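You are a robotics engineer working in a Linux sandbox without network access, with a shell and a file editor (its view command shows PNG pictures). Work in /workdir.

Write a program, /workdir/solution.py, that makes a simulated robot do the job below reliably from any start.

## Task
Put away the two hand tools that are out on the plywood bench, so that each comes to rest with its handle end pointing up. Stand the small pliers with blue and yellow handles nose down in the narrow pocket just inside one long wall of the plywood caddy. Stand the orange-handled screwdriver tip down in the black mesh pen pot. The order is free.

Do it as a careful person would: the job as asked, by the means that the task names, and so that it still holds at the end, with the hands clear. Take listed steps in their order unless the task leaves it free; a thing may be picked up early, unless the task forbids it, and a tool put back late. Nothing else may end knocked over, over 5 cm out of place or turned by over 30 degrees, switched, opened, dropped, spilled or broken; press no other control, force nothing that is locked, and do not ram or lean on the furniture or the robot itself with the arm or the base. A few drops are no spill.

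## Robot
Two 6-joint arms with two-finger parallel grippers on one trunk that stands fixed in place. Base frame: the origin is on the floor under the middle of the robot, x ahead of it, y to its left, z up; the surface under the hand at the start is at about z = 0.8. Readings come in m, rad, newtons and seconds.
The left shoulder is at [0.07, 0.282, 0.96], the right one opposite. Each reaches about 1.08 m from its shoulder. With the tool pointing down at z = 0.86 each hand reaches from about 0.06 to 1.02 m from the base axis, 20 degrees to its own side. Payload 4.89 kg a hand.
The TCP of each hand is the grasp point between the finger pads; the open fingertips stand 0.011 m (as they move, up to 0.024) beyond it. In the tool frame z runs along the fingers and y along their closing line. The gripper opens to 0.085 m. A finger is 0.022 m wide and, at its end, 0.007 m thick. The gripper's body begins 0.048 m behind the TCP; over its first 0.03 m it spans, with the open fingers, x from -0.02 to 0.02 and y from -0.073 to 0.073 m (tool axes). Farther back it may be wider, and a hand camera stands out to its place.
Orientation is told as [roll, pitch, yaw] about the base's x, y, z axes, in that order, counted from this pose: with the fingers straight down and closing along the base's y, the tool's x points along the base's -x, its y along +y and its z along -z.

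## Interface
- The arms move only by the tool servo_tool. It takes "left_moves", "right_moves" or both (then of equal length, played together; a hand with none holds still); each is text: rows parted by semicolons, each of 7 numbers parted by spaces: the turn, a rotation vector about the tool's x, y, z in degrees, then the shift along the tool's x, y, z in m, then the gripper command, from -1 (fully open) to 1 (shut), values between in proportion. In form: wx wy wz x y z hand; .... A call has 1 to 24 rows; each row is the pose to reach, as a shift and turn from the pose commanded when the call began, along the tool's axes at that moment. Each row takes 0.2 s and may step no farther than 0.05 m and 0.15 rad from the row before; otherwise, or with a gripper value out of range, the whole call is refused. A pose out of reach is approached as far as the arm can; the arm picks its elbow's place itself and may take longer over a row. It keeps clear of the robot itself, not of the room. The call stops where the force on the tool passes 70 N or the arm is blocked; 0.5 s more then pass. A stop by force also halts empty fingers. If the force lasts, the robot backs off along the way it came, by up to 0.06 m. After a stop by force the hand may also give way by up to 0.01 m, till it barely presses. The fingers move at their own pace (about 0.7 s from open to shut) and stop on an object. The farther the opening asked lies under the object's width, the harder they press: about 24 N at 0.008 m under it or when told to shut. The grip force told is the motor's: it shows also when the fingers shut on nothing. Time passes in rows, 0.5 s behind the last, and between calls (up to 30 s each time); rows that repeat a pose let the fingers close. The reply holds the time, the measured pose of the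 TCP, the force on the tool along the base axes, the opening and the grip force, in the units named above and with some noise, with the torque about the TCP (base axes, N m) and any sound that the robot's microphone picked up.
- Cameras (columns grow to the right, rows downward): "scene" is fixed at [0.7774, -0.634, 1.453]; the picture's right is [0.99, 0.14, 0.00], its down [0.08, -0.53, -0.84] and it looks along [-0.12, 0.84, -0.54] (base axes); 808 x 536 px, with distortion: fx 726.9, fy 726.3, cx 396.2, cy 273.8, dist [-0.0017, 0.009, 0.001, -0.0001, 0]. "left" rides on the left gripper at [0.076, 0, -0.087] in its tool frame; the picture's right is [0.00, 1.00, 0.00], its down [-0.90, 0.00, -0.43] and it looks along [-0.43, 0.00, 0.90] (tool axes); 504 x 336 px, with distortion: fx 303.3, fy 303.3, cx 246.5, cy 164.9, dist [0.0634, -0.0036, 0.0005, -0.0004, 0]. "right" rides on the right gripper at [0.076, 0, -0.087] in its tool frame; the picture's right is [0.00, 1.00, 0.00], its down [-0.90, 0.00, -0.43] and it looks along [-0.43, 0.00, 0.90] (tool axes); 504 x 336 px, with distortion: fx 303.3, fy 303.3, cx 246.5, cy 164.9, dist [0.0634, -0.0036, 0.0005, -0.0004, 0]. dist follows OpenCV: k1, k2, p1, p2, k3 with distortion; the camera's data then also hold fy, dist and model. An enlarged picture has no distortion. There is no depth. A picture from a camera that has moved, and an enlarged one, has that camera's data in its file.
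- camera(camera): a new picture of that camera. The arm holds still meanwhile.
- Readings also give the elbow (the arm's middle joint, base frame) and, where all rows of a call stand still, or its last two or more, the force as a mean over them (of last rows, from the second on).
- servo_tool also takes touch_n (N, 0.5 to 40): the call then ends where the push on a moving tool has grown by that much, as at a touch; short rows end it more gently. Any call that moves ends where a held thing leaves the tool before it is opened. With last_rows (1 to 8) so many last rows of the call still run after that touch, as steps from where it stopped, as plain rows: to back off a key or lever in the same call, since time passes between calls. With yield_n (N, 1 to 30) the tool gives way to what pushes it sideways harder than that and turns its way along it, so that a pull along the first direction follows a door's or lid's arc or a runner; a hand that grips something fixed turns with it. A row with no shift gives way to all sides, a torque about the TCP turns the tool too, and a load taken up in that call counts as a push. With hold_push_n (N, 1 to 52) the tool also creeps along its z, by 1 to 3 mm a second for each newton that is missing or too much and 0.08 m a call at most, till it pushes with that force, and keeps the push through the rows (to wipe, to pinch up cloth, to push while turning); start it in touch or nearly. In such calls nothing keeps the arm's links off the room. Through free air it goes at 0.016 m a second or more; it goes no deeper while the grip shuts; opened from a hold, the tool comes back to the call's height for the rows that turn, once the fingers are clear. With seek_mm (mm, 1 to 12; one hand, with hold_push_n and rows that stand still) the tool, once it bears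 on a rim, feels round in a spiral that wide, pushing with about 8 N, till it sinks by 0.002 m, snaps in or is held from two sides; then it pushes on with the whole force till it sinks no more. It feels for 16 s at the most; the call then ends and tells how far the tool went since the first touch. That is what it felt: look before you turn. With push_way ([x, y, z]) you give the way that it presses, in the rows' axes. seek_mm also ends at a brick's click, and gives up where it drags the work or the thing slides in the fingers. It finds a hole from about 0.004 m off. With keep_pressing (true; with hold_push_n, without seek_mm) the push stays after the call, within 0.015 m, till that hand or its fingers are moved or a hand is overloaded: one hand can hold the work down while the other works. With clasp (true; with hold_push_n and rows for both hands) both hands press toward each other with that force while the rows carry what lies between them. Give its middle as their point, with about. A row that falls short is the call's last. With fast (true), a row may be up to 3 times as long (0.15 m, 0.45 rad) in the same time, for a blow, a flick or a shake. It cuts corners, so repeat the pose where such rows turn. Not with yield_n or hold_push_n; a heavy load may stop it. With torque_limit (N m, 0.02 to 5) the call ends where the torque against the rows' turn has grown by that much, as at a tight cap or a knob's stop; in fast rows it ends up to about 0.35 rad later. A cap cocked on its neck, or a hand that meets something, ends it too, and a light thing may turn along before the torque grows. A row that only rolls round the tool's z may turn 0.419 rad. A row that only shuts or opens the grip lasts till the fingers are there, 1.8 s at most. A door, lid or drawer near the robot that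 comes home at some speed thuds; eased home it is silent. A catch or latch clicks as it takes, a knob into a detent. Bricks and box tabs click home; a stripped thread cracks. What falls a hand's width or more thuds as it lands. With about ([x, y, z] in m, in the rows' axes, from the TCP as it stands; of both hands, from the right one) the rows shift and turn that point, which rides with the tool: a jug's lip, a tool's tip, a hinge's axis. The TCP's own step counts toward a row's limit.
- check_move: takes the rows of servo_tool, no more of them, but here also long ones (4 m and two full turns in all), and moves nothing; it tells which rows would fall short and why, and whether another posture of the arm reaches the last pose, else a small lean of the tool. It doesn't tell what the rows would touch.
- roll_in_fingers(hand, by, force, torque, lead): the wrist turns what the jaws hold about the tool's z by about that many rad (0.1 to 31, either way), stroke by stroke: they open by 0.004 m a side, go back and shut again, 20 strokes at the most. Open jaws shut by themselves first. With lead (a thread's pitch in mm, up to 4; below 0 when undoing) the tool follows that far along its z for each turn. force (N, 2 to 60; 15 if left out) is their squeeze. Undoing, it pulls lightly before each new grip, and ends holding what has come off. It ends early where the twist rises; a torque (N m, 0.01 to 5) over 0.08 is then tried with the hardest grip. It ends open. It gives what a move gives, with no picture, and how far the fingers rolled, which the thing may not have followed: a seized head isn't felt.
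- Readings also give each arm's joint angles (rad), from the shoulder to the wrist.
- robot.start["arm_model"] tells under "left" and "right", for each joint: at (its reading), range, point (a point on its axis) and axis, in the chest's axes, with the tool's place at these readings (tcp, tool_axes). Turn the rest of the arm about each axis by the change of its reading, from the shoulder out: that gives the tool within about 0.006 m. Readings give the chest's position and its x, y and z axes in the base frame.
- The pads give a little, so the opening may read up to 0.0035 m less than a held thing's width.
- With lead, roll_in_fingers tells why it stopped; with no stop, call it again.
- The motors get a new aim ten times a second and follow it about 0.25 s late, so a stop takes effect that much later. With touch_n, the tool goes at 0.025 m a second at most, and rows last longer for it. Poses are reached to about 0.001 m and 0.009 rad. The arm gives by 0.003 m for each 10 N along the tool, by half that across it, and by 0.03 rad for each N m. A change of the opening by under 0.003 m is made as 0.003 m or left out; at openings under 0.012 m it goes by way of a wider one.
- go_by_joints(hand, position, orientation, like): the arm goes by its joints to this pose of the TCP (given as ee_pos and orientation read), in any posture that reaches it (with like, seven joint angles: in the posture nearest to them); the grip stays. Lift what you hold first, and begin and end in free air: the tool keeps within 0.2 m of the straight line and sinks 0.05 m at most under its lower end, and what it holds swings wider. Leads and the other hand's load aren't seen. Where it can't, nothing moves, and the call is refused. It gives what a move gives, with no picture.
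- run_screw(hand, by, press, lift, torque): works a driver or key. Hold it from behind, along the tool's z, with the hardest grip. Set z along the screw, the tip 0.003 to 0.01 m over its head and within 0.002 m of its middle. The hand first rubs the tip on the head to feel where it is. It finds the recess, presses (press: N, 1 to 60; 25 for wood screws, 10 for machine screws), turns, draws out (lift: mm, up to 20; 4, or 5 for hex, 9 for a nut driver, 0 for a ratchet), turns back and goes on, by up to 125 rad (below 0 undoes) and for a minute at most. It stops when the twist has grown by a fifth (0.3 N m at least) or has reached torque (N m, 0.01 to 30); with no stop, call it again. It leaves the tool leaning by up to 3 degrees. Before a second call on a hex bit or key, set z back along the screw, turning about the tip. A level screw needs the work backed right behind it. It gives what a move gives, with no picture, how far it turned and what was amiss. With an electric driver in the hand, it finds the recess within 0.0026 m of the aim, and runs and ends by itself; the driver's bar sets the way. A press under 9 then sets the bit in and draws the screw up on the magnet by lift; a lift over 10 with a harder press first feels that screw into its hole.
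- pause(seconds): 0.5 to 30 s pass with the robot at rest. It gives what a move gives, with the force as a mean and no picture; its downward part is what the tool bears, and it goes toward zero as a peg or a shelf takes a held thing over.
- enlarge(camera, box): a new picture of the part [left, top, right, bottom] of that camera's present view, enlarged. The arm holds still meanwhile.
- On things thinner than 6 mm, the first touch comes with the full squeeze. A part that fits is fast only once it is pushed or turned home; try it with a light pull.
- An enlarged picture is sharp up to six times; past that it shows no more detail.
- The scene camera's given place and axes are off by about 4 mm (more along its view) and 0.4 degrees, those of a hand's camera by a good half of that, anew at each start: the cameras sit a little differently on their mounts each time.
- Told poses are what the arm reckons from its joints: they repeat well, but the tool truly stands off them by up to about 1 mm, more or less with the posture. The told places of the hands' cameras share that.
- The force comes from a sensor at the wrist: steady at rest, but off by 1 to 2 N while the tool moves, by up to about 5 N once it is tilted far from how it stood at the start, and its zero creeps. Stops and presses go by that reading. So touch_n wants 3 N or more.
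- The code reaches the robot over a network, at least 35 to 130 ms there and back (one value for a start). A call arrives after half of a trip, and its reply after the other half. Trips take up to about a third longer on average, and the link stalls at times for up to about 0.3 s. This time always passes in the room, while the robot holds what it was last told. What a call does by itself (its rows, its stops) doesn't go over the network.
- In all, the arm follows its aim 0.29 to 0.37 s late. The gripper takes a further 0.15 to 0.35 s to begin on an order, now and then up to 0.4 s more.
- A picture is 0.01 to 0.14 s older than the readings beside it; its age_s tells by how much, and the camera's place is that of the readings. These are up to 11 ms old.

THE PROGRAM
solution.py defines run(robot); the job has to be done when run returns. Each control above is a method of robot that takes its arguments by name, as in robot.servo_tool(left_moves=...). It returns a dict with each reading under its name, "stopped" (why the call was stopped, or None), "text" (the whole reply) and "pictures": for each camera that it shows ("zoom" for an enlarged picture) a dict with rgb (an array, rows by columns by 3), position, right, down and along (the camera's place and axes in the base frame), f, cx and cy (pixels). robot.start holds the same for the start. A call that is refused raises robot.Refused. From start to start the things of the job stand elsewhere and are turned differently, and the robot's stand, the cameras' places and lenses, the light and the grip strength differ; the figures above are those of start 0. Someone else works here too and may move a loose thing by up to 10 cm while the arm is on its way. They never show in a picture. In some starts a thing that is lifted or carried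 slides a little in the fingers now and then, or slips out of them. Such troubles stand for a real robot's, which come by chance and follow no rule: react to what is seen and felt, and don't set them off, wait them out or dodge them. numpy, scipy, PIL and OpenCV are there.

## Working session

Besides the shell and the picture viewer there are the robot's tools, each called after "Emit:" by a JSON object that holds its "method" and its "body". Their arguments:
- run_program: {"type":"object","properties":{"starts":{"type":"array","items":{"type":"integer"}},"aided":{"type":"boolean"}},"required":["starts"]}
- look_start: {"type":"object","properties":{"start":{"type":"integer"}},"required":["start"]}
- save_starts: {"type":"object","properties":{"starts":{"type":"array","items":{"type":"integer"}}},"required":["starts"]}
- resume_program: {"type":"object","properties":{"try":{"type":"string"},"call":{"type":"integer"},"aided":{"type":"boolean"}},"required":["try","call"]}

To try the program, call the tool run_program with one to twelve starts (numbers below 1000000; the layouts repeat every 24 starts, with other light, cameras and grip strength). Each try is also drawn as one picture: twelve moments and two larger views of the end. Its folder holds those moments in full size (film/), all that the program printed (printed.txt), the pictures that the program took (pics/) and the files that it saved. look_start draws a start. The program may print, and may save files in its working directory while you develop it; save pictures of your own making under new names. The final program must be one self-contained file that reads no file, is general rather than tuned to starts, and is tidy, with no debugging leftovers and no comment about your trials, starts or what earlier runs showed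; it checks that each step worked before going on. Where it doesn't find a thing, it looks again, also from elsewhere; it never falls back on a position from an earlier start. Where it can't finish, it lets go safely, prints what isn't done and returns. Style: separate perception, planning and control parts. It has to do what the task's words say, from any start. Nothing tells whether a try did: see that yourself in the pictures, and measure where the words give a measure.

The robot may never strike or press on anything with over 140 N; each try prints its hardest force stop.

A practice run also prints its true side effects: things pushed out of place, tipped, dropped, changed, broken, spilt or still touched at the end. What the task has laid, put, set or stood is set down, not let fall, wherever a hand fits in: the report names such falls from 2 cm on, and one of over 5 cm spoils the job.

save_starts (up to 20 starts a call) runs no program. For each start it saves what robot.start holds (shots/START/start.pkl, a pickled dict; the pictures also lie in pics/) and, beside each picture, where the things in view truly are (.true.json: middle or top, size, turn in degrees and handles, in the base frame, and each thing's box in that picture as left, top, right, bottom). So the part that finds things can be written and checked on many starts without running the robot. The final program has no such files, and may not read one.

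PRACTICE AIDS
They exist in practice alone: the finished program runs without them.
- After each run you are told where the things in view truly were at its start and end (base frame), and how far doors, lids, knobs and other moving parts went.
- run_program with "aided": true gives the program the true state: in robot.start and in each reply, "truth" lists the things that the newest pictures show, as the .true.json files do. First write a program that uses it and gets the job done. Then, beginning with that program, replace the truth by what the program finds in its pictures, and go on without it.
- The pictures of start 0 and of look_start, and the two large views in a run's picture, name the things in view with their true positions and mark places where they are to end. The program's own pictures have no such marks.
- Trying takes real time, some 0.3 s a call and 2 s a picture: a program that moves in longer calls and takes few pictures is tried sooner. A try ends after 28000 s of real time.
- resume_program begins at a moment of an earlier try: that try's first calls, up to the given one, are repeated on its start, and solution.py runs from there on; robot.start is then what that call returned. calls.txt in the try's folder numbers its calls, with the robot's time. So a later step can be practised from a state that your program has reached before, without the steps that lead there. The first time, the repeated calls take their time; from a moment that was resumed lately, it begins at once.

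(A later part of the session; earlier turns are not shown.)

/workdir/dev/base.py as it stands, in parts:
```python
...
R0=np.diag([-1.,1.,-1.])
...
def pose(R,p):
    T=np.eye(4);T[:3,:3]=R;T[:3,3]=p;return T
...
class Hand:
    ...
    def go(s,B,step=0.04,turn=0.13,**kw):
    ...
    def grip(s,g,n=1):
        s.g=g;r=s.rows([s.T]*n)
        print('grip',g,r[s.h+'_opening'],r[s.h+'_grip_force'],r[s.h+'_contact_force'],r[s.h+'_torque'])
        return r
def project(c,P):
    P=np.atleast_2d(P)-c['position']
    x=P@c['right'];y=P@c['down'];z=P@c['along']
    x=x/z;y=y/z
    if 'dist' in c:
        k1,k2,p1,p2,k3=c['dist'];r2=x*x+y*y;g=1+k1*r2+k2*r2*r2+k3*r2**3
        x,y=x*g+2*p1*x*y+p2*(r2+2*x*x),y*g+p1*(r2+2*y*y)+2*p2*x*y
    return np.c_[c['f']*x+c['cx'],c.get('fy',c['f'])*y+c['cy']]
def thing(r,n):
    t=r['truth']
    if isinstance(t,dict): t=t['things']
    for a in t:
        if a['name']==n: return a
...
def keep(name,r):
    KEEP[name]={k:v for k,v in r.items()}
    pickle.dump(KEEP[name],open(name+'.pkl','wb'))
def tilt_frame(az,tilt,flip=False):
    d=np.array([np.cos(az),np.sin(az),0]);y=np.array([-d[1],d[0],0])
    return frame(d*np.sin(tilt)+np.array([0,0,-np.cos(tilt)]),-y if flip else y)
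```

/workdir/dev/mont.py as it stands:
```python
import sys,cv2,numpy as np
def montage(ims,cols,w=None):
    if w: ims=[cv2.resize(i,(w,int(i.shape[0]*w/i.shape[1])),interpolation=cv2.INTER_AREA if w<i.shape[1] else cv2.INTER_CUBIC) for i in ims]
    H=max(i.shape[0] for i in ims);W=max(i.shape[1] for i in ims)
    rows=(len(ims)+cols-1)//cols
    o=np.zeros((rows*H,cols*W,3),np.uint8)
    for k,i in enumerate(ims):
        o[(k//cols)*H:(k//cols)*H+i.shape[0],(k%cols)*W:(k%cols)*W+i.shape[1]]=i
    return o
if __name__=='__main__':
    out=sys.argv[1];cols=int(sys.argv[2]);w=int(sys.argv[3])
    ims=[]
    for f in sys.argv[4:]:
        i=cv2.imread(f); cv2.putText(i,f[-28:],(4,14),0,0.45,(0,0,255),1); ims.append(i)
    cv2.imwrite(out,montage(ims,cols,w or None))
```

View /workdir/dev/m1.png

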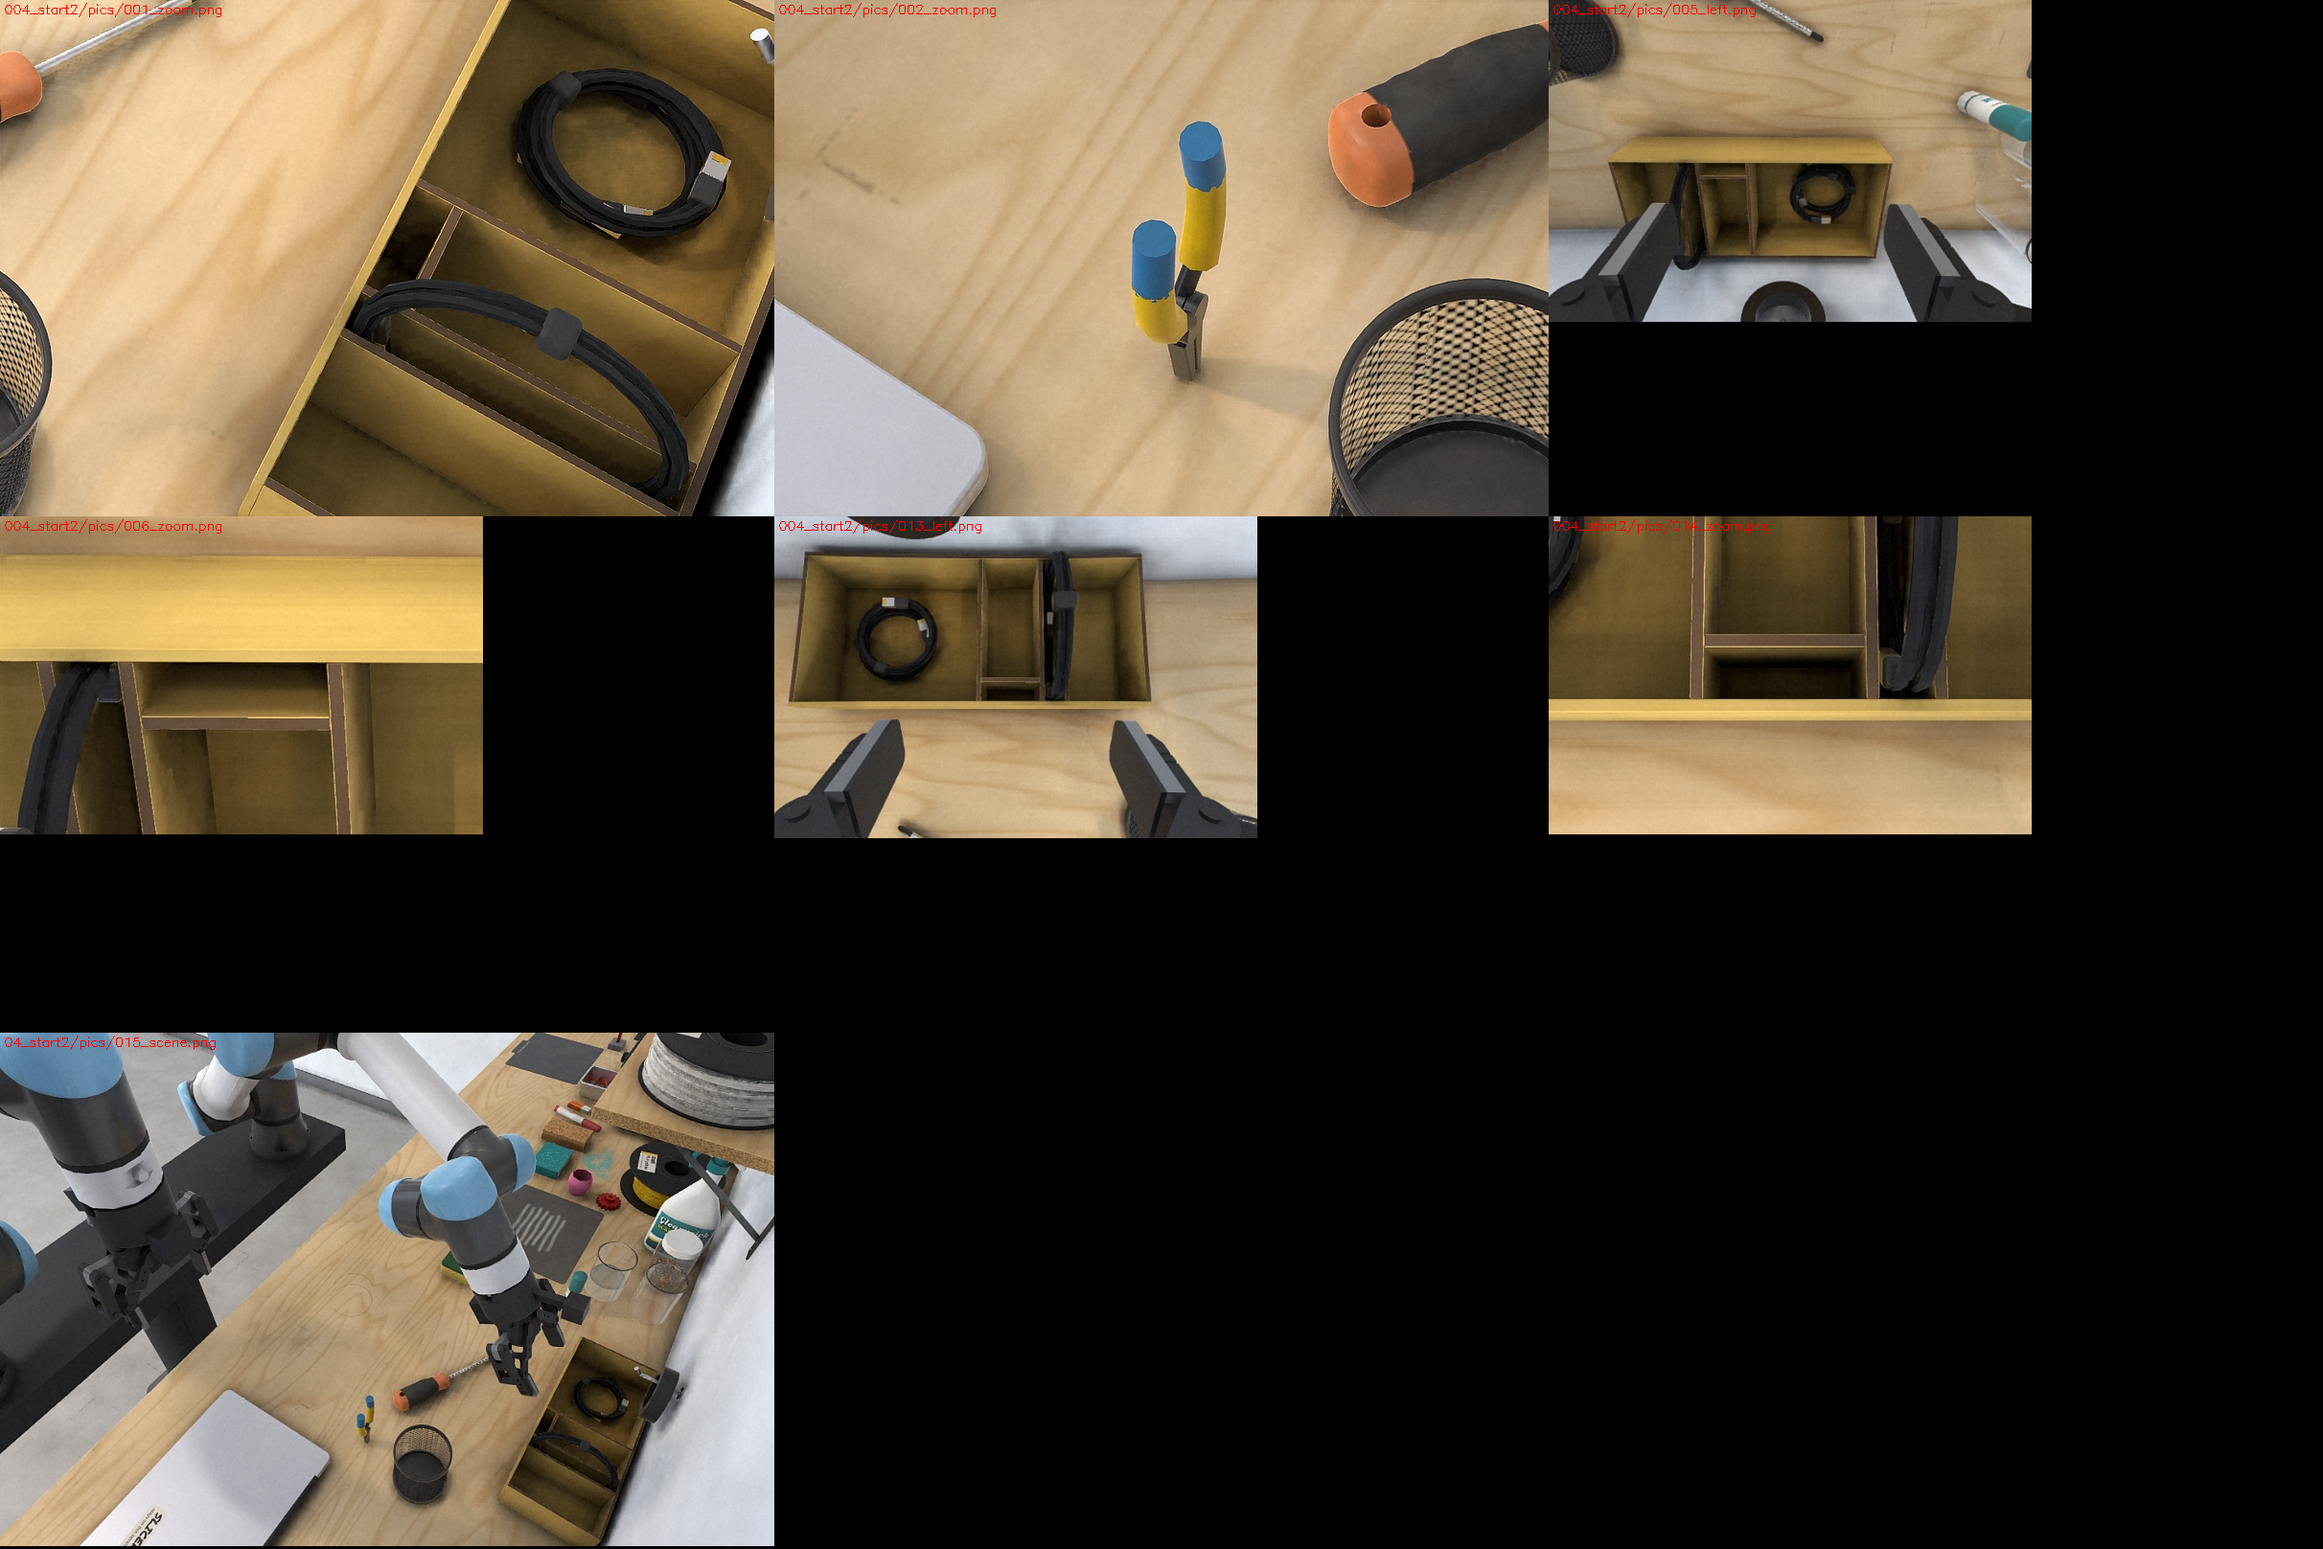

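View /workdir/runs/004_start2/film.png

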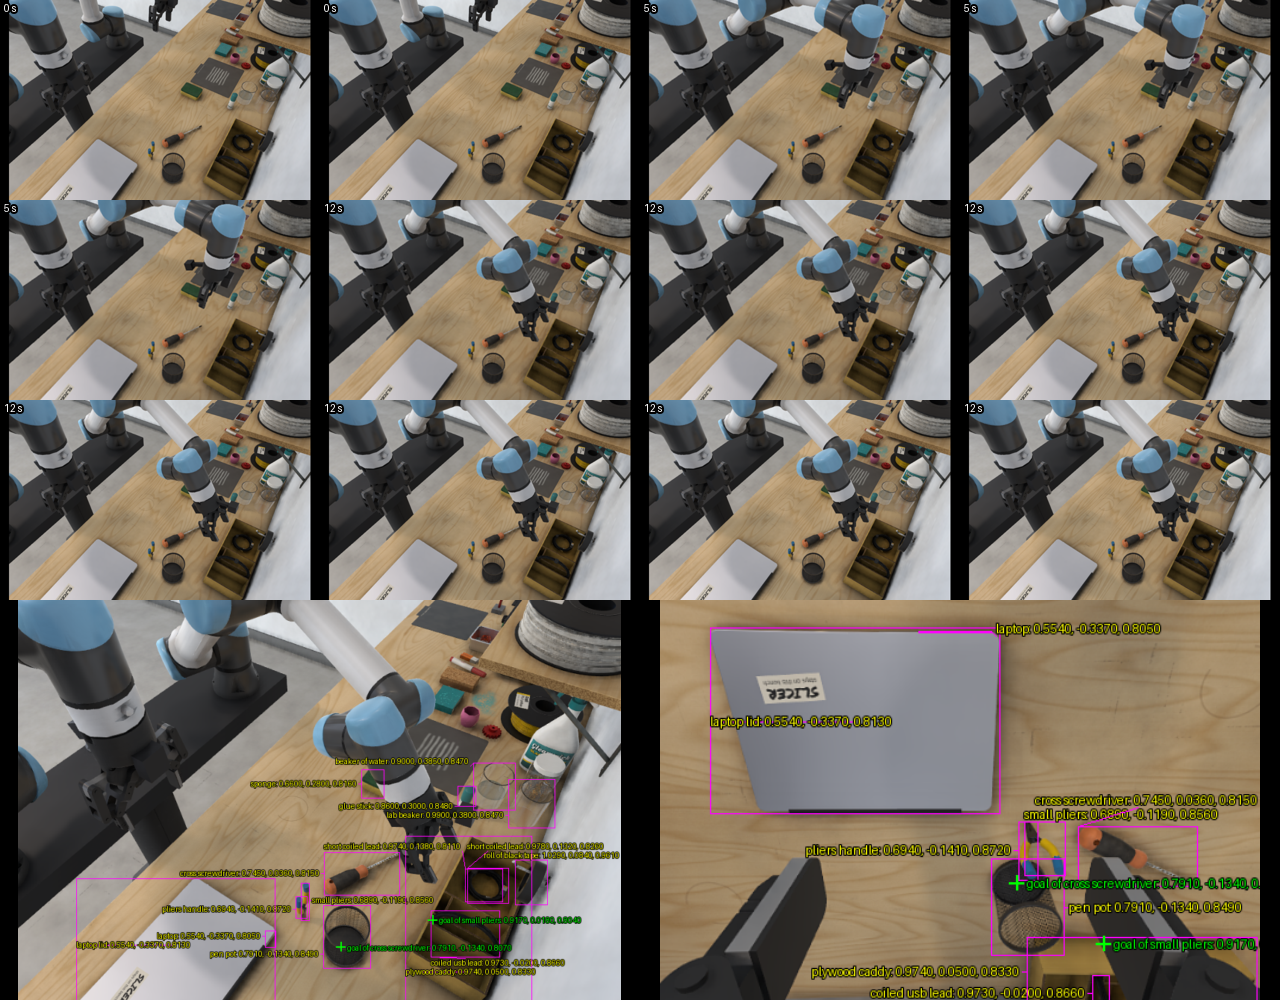

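```bash
cd /workdir; cat > dev/rect.py <<'E'
import sys; sys.path.insert(0,'dev')
from base import *
def rectify(c,o,a,b,na,nb,res):
    i,j=np.meshgrid(np.arange(na),np.arange(nb))
    P=np.array(o)+i.reshape(-1,1)*res*np.array(a)+j.reshape(-1,1)*res*np.array(b)
    uv=project(c,P).reshape(nb,na,2).astype(np.float32)
    return cv2.remap(np.ascontiguousarray(c['rgb'][...,::-1]),uv[...,0],uv[...,1],cv2.INTER_CUBIC)
def grid(im,res,step,a0,b0,sa=1,sb=1):
    im=im.copy();n=int(round(step/res));ov=im.copy()
    for x in range(0,im.shape[1],n):
        cv2.line(ov,(x,0),(x,im.shape[0]),(255,255,255),1);cv2.putText(im,'%d'%round((a0+sa*x*res)*1000),(x+1,10),0,0.33,(0,0,255),1)
    for y in range(0,im.shape[0],n):
        cv2.line(ov,(0,y),(im.shape[1],y),(255,255,255),1);cv2.putText(im,'%d'%round((b0+sb*y*res)*1000),(1,y+10),0,0.33,(0,0,255),1)
    return cv2.addWeighted(im,0.75,ov,0.25,0)
E
python3 - <<'E'
import sys; sys.path.insert(0,'dev')
from rect import *
r=pickle.load(open('runs/004_start2/b.pkl','rb'))
for t in r['truth']: print(t)
r=pickle.load(open('runs/004_start2/c.pkl','rb'))
for t in r['truth'][8:]: print(t)
ims=[]
for n,c in [('b','left'),('bz','zoom'),('az','zoom'),('sc_pocket','zoom')]:
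    p=pickle.load(open(f'runs/004_start2/{n}.pkl','rb'))['pictures'][c]
    ims.append(grid(rectify(p,[0.89,-0.11,0.866],[0,1,0],[1,0,0],800,425,0.0004),0.0004,0.02,-0.11,0.89))
from mont import montage
cv2.imwrite('dev/m1.png',montage(ims,2))
E
```

```text
{'name': 'small pliers', 'centre': [0.689, -0.119, 0.856], 'size': [0.033, 0.012, 0.113], 'yaw': 101.0, 'tilt': 0, 'foot_top_z': [0.8, 0.913]}
{'name': 'front pocket of the caddy', 'top': [0.917, 0.018, 0.804], 'size': [0.05, 0.016], 'yaw': -90.0}
{'name': 'cross screwdriver', 'centre': [0.745, 0.036, 0.815], 'size': [0.204, 0.034, 0.031], 'yaw': 63.0, 'tilt': 0, 'foot_top_z': [0.8, 0.831], 'handles': [[0.719, -0.014, 0.815]]}
{'name': 'pen pot', 'centre': [0.791, -0.134, 0.849], 'size': [0.08, 0.08, 0.098], 'yaw': 97.0, 'tilt': 0, 'foot_top_z': [0.8, 0.898]}
{'name': 'roll of black tape', 'centre': [1.029, 0.084, 0.961], 'size': [0.078, 0.078, 0.019], 'yaw': -90.0, 'tilt': 90, 'foot_top_z': [0.922, 1.0]}
{'name': 'coiled usb lead', 'centre': [0.973, -0.02, 0.866], 'size': [0.123, 0.123, 0.015], 'yaw': 0.0, 'tilt': 90, 'foot_top_z': [0.804, 0.927]}
{'name': 'plywood caddy', 'centre': [0.974, 0.05, 0.833], 'size': [0.3, 0.137, 0.066], 'yaw': -90.0, 'tilt': 0, 'foot_top_z': [0.8, 0.866]}
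{'name': 'short coiled lead', 'centre': [0.978, 0.132, 0.826], 'size': [0.08, 0.08, 0.015], 'yaw': -20.0, 'tilt': 0, 'foot_top_z': [0.819, 0.834]}
{'name': 'short coiled lead', 'centre': [0.974, 0.138, 0.811], 'size': [0.08, 0.08, 0.015], 'yaw': -90.0, 'tilt': 0, 'foot_top_z': [0.804, 0.819]}
{'name': 'pliers handle', 'centre': [0.694, -0.141, 0.872], 'moves': 'turns', 'axis': [0.98, 0.19, 0.0], 'pivot': [0.691, -0.128, 0.836], 'now': 0.0, 'shut_open': [0.0, 28.0]}
{'name': 'glue stick', 'centre': [0.86, 0.3, 0.848], 'size': [0.025, 0.024, 0.097], 'yaw': -90.0, 'tilt': 0, 'foot_top_z': [0.8, 0.897]}
{'name': 'laptop lid', 'centre': [0.554, -0.337, 0.813], 'handles': [[0.445, -0.337, 0.813]], 'moves': 'turns', 'axis': [0.0, 1.0, 0.0], 'pivot': [0.662, -0.337, 0.812], 'now': -0.0, 'shut_open': [0.0, 125.0]}
{'name': 'laptop', 'centre': [0.554, -0.337, 0.805], 'size': [0.31, 0.218, 0.01], 'yaw': -90.0, 'tilt': 0, 'foot_top_z': [0.8, 0.81]}
{'name': 'sponge', 'centre': [0.66, 0.28, 0.816], 'corners': [[0.705, 0.25, 0.829], [0.705, 0.31, 0.803], [0.615, 0.31, 0.803], [0.615, 0.25, 0.803]], 'top_z': 0.832}
{'name': 'beaker of water', 'centre': [0.9, 0.385, 0.847], 'size': [0.075, 0.071, 0.095], 'yaw': -90.0, 'tilt': 0, 'foot_top_z': [0.8, 0.895]}
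{'name': 'lab beaker', 'centre': [0.99, 0.38, 0.847], 'size': [0.075, 0.071, 0.095], 'yaw': -90.0, 'tilt': 0, 'foot_top_z': [0.8, 0.895]}
{'name': 'short coiled lead', 'centre': [0.974, 0.138, 0.811], 'size': [0.08, 0.08, 0.015], 'yaw': -90.0, 'tilt': 0, 'foot_top_z': [0.804, 0.819]}
{'name': 'pliers handle', 'centre': [0.694, -0.141, 0.872], 'moves': 'turns', 'axis': [0.98, 0.19, 0.0], 'pivot': [0.691, -0.128, 0.836], 'now': 0.0, 'shut_open': [0.0, 28.0]}
{'name': 'glue stick', 'centre': [0.86, 0.3, 0.848], 'size': [0.025, 0.024, 0.097], 'yaw': -90.0, 'tilt': 0, 'foot_top_z': [0.8, 0.897]}
{'name': 'laptop lid', 'centre': [0.554, -0.337, 0.813], 'handles': [[0.445, -0.337, 0.813]], 'moves': 'turns', 'axis': [0.0, 1.0, 0.0], 'pivot': [0.662, -0.337, 0.812], 'now': -0.0, 'shut_open': [0.0, 125.0]}
{'name': 'laptop', 'centre': [0.554, -0.337, 0.805], 'size': [0.31, 0.218, 0.01], 'yaw': -90.0, 'tilt': 0, 'foot_top_z': [0.8, 0.81]}
{'name': 'sponge', 'centre': [0.66, 0.28, 0.816], 'corners': [[0.705, 0.25, 0.829], [0.705, 0.31, 0.803], [0.615, 0.31, 0.803], [0.615, 0.25, 0.803]], 'top_z': 0.832}
{'name': 'beaker of water', 'centre': [0.9, 0.385, 0.847], 'size': [0.075, 0.071, 0.095], 'yaw': -90.0, 'tilt': 0, 'foot_top_z': [0.8, 0.895]}
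{'name': 'lab beaker', 'centre': [0.99, 0.38, 0.847], 'size': [0.075, 0.071, 0.095], 'yaw': -90.0, 'tilt': 0, 'foot_top_z': [0.8, 0.895]}
```

View /workdir/dev/m1.png

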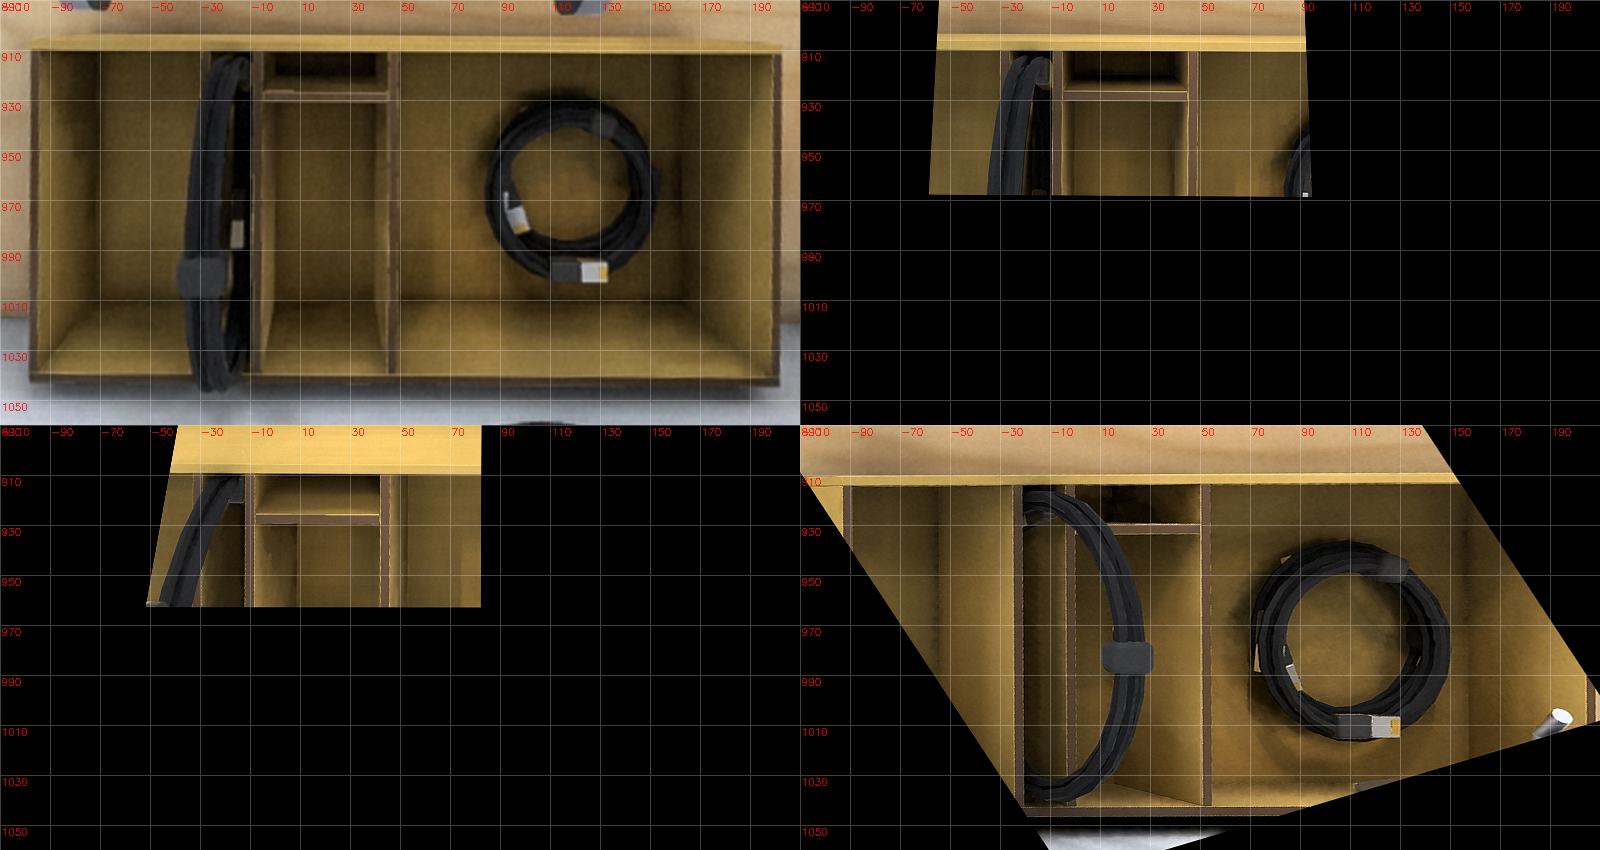

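```bash
cd /workdir; cat > dev/ex2.py <<'E'
def zoom(robot,cam,pic,P,half,name):
    u,v=project(pic,P)[0]
    H,W=pic['rgb'].shape[:2]
    r=robot.enlarge(camera=cam,box=[max(0,int(u-half*1.5)),max(0,int(v-half)),min(W,int(u+half*1.5)),min(H,int(v+half))])
    keep(name,r)
    return r
def run(robot):
    L=Hand(robot,'left');R=Hand(robot,'right')
    sc=robot.start['pictures']['scene']
    pl=np.array(thing(robot.start,'small pliers')['centre'])
    sd=np.array(thing(robot.start,'cross screwdriver')['centre'])
    pot=np.array(thing(robot.start,'pen pot')['centre'])
    zoom(robot,'scene',sc,pl,50,'sc_pl')
    zoom(robot,'scene',sc,pot,55,'sc_pot')
    L.go(pose(R0,[0.65,0.1,0.95]))
    keep('g0',robot.camera(camera='scene'))
    L.go(pose(tilt_frame(-np.pi/2,0),[0.65,0.1,0.95]))
    keep('g1',robot.camera(camera='scene'))
    zoom(robot,'scene',sc,[0.65,0.1,1.0],100,'g1z')
    for g in [-0.6,-0.3,-0.25,0,0.3,0.6,1]:
        L.grip(g)
        if g in(-0.25,0.3,1): zoom(robot,'scene',sc,[0.65,0.1,1.0],100,'g1z%d'%(g*100))
    L.grip(-1)
    L.go(pose(tilt_frame(-np.pi/2,0),[0.65,0.1,1.05]))
    # face-on view of the pliers
    yaw=np.radians(153);n=np.array([np.sin(yaw),-np.cos(yaw),0]);w=np.array([np.cos(yaw),np.sin(yaw),0])
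    c=pl+0.009*w
    az=np.arctan2(-n[1],-n[0])
    L.go(pose(tilt_frame(az,0.8),c+n*0.09+[0,0,0.2]))
    L.go(pose(tilt_frame(az,0.8),c+n*0.09+[0,0,0.06]))
    r=robot.camera(camera='left');keep('p0',r)
    zoom(robot,'left',r['pictures']['left'],c,110,'p0z')
    L.go(pose(tilt_frame(az,0.8),c+n*0.09+[0,0,0.2]))
    az=np.arctan2(-w[1],-w[0])
    L.go(pose(tilt_frame(az,0.8),c+w*0.09+[0,0,0.2]))
    L.go(pose(tilt_frame(az,0.8),c+w*0.09+[0,0,0.06]))
    r=robot.camera(camera='left');keep('p1',r)
    zoom(robot,'left',r['pictures']['left'],c,110,'p1z')
    L.go(pose(tilt_frame(az,0.8),c+w*0.09+[0,0,0.2]))
    L.go(pose(tilt_frame(-np.pi/2,0),[0.65,0.1,1.05]))
    L.go(pose(tilt_frame(0,0.44,True),[0.79,0.035,0.95]))
    r=robot.camera(camera='left');keep('s0',r)
    zoom(robot,'left',r['pictures']['left'],sd,100,'s0z')
E
cat dev/base.py dev/ex2.py > solution.py
```

```text
(no output)
```

Emit:
{"method": "run_program", "body": {"starts": [4], "aided": true}}

```text
start 4: the program ran to its end; ended at 38 s after 33 calls; force stops 0; side effects: none; picture: runs/005_start4/film.png
truly, at the start (base frame, m): small pliers middle [0.457, 0.075, 0.856], turned 153.0 degrees; front pocket of the caddy top [0.917, 0.018, 0.804], turned -90.0 degrees; cross screwdriver middle [0.823, 0.035, 0.815], turned 81.0 degrees; pen pot middle [0.728, -0.112, 0.849], turned 100.0 degrees; sponge middle [0.66, 0.28, 0.816]; laptop lid middle [0.554, -0.337, 0.813], turned to -0.0 degrees (shut 0.0, open 125.0); laptop middle [0.554, -0.337, 0.805], turned -90.0 degrees; pliers handle middle [0.477, 0.065, 0.872], turned to 0.0 degrees (shut 0.0, open 28.0); full white filament spool middle [0.92, 0.37, 1.273], turned -90.0 degrees; glue stick middle [0.86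, 0.3, 0.848], turned -90.0 degrees; used print sheet middle [0.718, 0.475, 0.801], turned -90.0 degrees; beaker of water middle [0.9, 0.385, 0.847], turned -90.0 degrees
truly, at the end (base frame, m): small pliers middle [0.457, 0.075, 0.856], turned 153.0 degrees; front pocket of the caddy top [0.917, 0.018, 0.804], turned -90.0 degrees; cross screwdriver middle [0.823, 0.035, 0.815], turned 81.0 degrees; pen pot middle [0.728, -0.112, 0.849], turned 100.0 degrees; coiled usb lead middle [0.973, -0.02, 0.866], turned 0.0 degrees; plywood caddy middle [0.974, 0.05, 0.833], turned -90.0 degrees; short coiled lead middle [0.978, 0.132, 0.826], turned -20.0 degrees; short coiled lead middle [0.974, 0.138, 0.811], turned -90.0 degrees; sponge middle [0.66, 0.28, 0.816]; pliers handle middle [0.477, 0.065, 0.872], turned to 0.0 degrees (shut 0.0, open 28.0); laptop lid middle [0.554, -0.337, 0.813], turned to -0.0 degrees (shut 0.0, open 125.0)
truly, parts that move: laptop lid turns from 0 (shut) to 125 (open) degrees: -0 at the start, -0 to -0 on the way, -0 at the end; pliers handle turns from 0 (shut) to 28 (open) degrees: 0 at the start, 0 to 0 on the way, 0 at the end
go left [0.65 0.1  0.95] err [-0.0007  0.0001 -0.0001] 0.0041 None [0.297, 0.473, 0.0, 1.48, 1.951, 1.573, 0.297] [0.1, 0.1, -0.1] t 2.4
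go left [0.65 0.1  0.95] err [ 0.     -0.0002  0.0005] 0.0038 None [0.297, 0.473, 0.0, 1.477, 1.951, 1.571, -1.272] [-0.1, 0.1, -0.3] t 5.9
grip -0.6 0.0684 0.0 [0.1, -0.3, -0.2] [0.02, 0.02, 0.01]
grip -0.3 0.0552 0.1 [0.0, 0.0, -0.1] [-0.02, 0.01, 0.0]
grip -0.25 0.0524 0.1 [0.2, -0.2, -0.2] [0.01, 0.03, 0.01]
grip 0 0.0425 0.0 [0.0, -0.4, -0.1] [0.04, 0.01, 0.01]
grip 0.3 0.0293 0.1 [0.1, -0.2, -0.2] [0.0, 0.03, 0.0]
grip 0.6 0.0172 0.2 [-0.3, 0.0, 0.0] [-0.02, -0.04, 0.01]
grip 1 0.0 31.2 [0.2, 0.0, -0.3] [-0.02, 0.04, 0.0]
grip -1 0.0851 0.0 [0.3, -0.2, 0.1] [0.01, 0.06, 0.01]
go left [0.65 0.1  1.05] err [-0.0001  0.0003 -0.0001] 0.0038 None [0.297, 0.41, 0.0, 1.309, 1.721, 1.571, -1.278] [-0.1, -0.1, -0.6] t 19.3
go left [0.49  0.159 1.056] err [-0.0008 -0.0004  0.0001] 0.0077 None [-0.058, 0.086, 0.0, 1.778, 1.393, 0.899, -2.267] [-2.1, -0.2, 1.2] t 21.6
go left [0.49  0.159 0.916] err [ 0.0005  0.0012 -0.0007] 0.005 None [-0.056, 0.248, 0.0, 1.988, 1.752, 0.899, -2.267] [-2.1, -0.2, 1.8] t 23.1
go left [0.49  0.159 1.056] err [ 0.0007 -0.0005  0.0007] 0.0046 None [-0.054, 0.091, 0.0, 1.768, 1.381, 0.904, -2.264] [-1.6, -0.4, 1.5] t 24.8
go left [0.369 0.12  1.056] err [-0.001  -0.0001 -0.0001] 0.0077 None [0.438, -0.429, 0.0, 2.524, 2.899, 1.543, -0.019] [-0.1, -0.3, 0.4] t 28.1
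go left [0.369 0.12  0.916] err [ 0.     -0.0002  0.0009] 0.0044 None [0.44, 0.077, 0.0, 2.724, 3.595, 1.546, -0.023] [-0.2, -0.4, 0.8] t 29.6
go left [0.369 0.12  1.056] err [-0.0001 -0.0001 -0.0002] 0.0063 None [0.44, -0.429, 0.0, 2.513, 2.876, 1.546, -0.023] [0.3, 0.3, 0.2] t 31.4
go left [0.65 0.1  1.05] err [ 0.0005 -0.0003  0.0004] 0.0067 None [0.298, 0.412, 0.0, 1.306, 1.721, 1.576, -1.276] [-0.6, -0.6, 0.3] t 34.3
go left [0.79  0.035 0.95 ] err [-0.0008  0.0002  0.001 ] 0.0036 None [0.367, 0.696, 0.0, 1.288, 2.4, 1.724, -2.805] [0.6, 0.0, 0.0] t 37.6
```

```bash
cd /workdir; python3 - <<'E'
import sys; sys.path.insert(0,'dev')
from rect import *
from mont import montage
D='runs/005_start4/'
L=lambda n,c='zoom':pickle.load(open(D+n+'.pkl','rb'))['pictures'][c]
yaw=np.radians(153);n=np.array([np.sin(yaw),-np.cos(yaw),0]);w=np.array([np.cos(yaw),np.sin(yaw),0])
c=np.array([0.465,0.071,0.8]);Z=np.array([0,0,1.])
res=0.0002
ims=[grid(rectify(L('p0z'),c-0.04*w+0.12*Z,w,-Z,400,650,res),res,0.01,-0.04,0.12,1,-1),
grid(rectify(L('sc_pl'),c-0.04*w+0.12*Z,w,-Z,400,650,res),res,0.01,-0.04,0.12,1,-1),
grid(rectify(L('p1z'),c-0.02*n+0.12*Z,n,-Z,200,650,res),res,0.01,-0.02,0.12,1,-1)]
p=np.array([0.728,-0.112,0.8]);X=np.array([1.,0,0])
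ims.append(grid(rectify(L('sc_pot'),p-0.05*X+0.13*Z,X,-Z,400,650,0.00025),0.00025,0.01,-0.05,0.13,1,-1))
a=np.hstack(ims)
yaw=np.radians(81);n=np.array([np.sin(yaw),-np.cos(yaw),0]);w=np.array([np.cos(yaw),np.sin(yaw),0])
c=np.array([0.823,0.035,0.815])
b=grid(rectify(L('s0z'),c-0.14*w-0.03*n,w,n,1400,300,res),res,0.01,-0.14,-0.03)
cv2.imwrite('dev/m1.png',np.vstack([a,b]))
g=np.array([0.65,0.1,0.95]);res=0.0005
ims=[grid(rectify(L(k,cc),g-0.12*X+0.25*Z,X,-Z,480,600,res),res,0.02,-0.12,0.25,1,-1) for k,cc in [('g0','scene'),('g1z','zoom'),('g1z-25','zoom'),('g1z100','zoom')]]
cv2.imwrite('dev/m2.png',np.hstack(ims))
E
```

```text
(no output)
```

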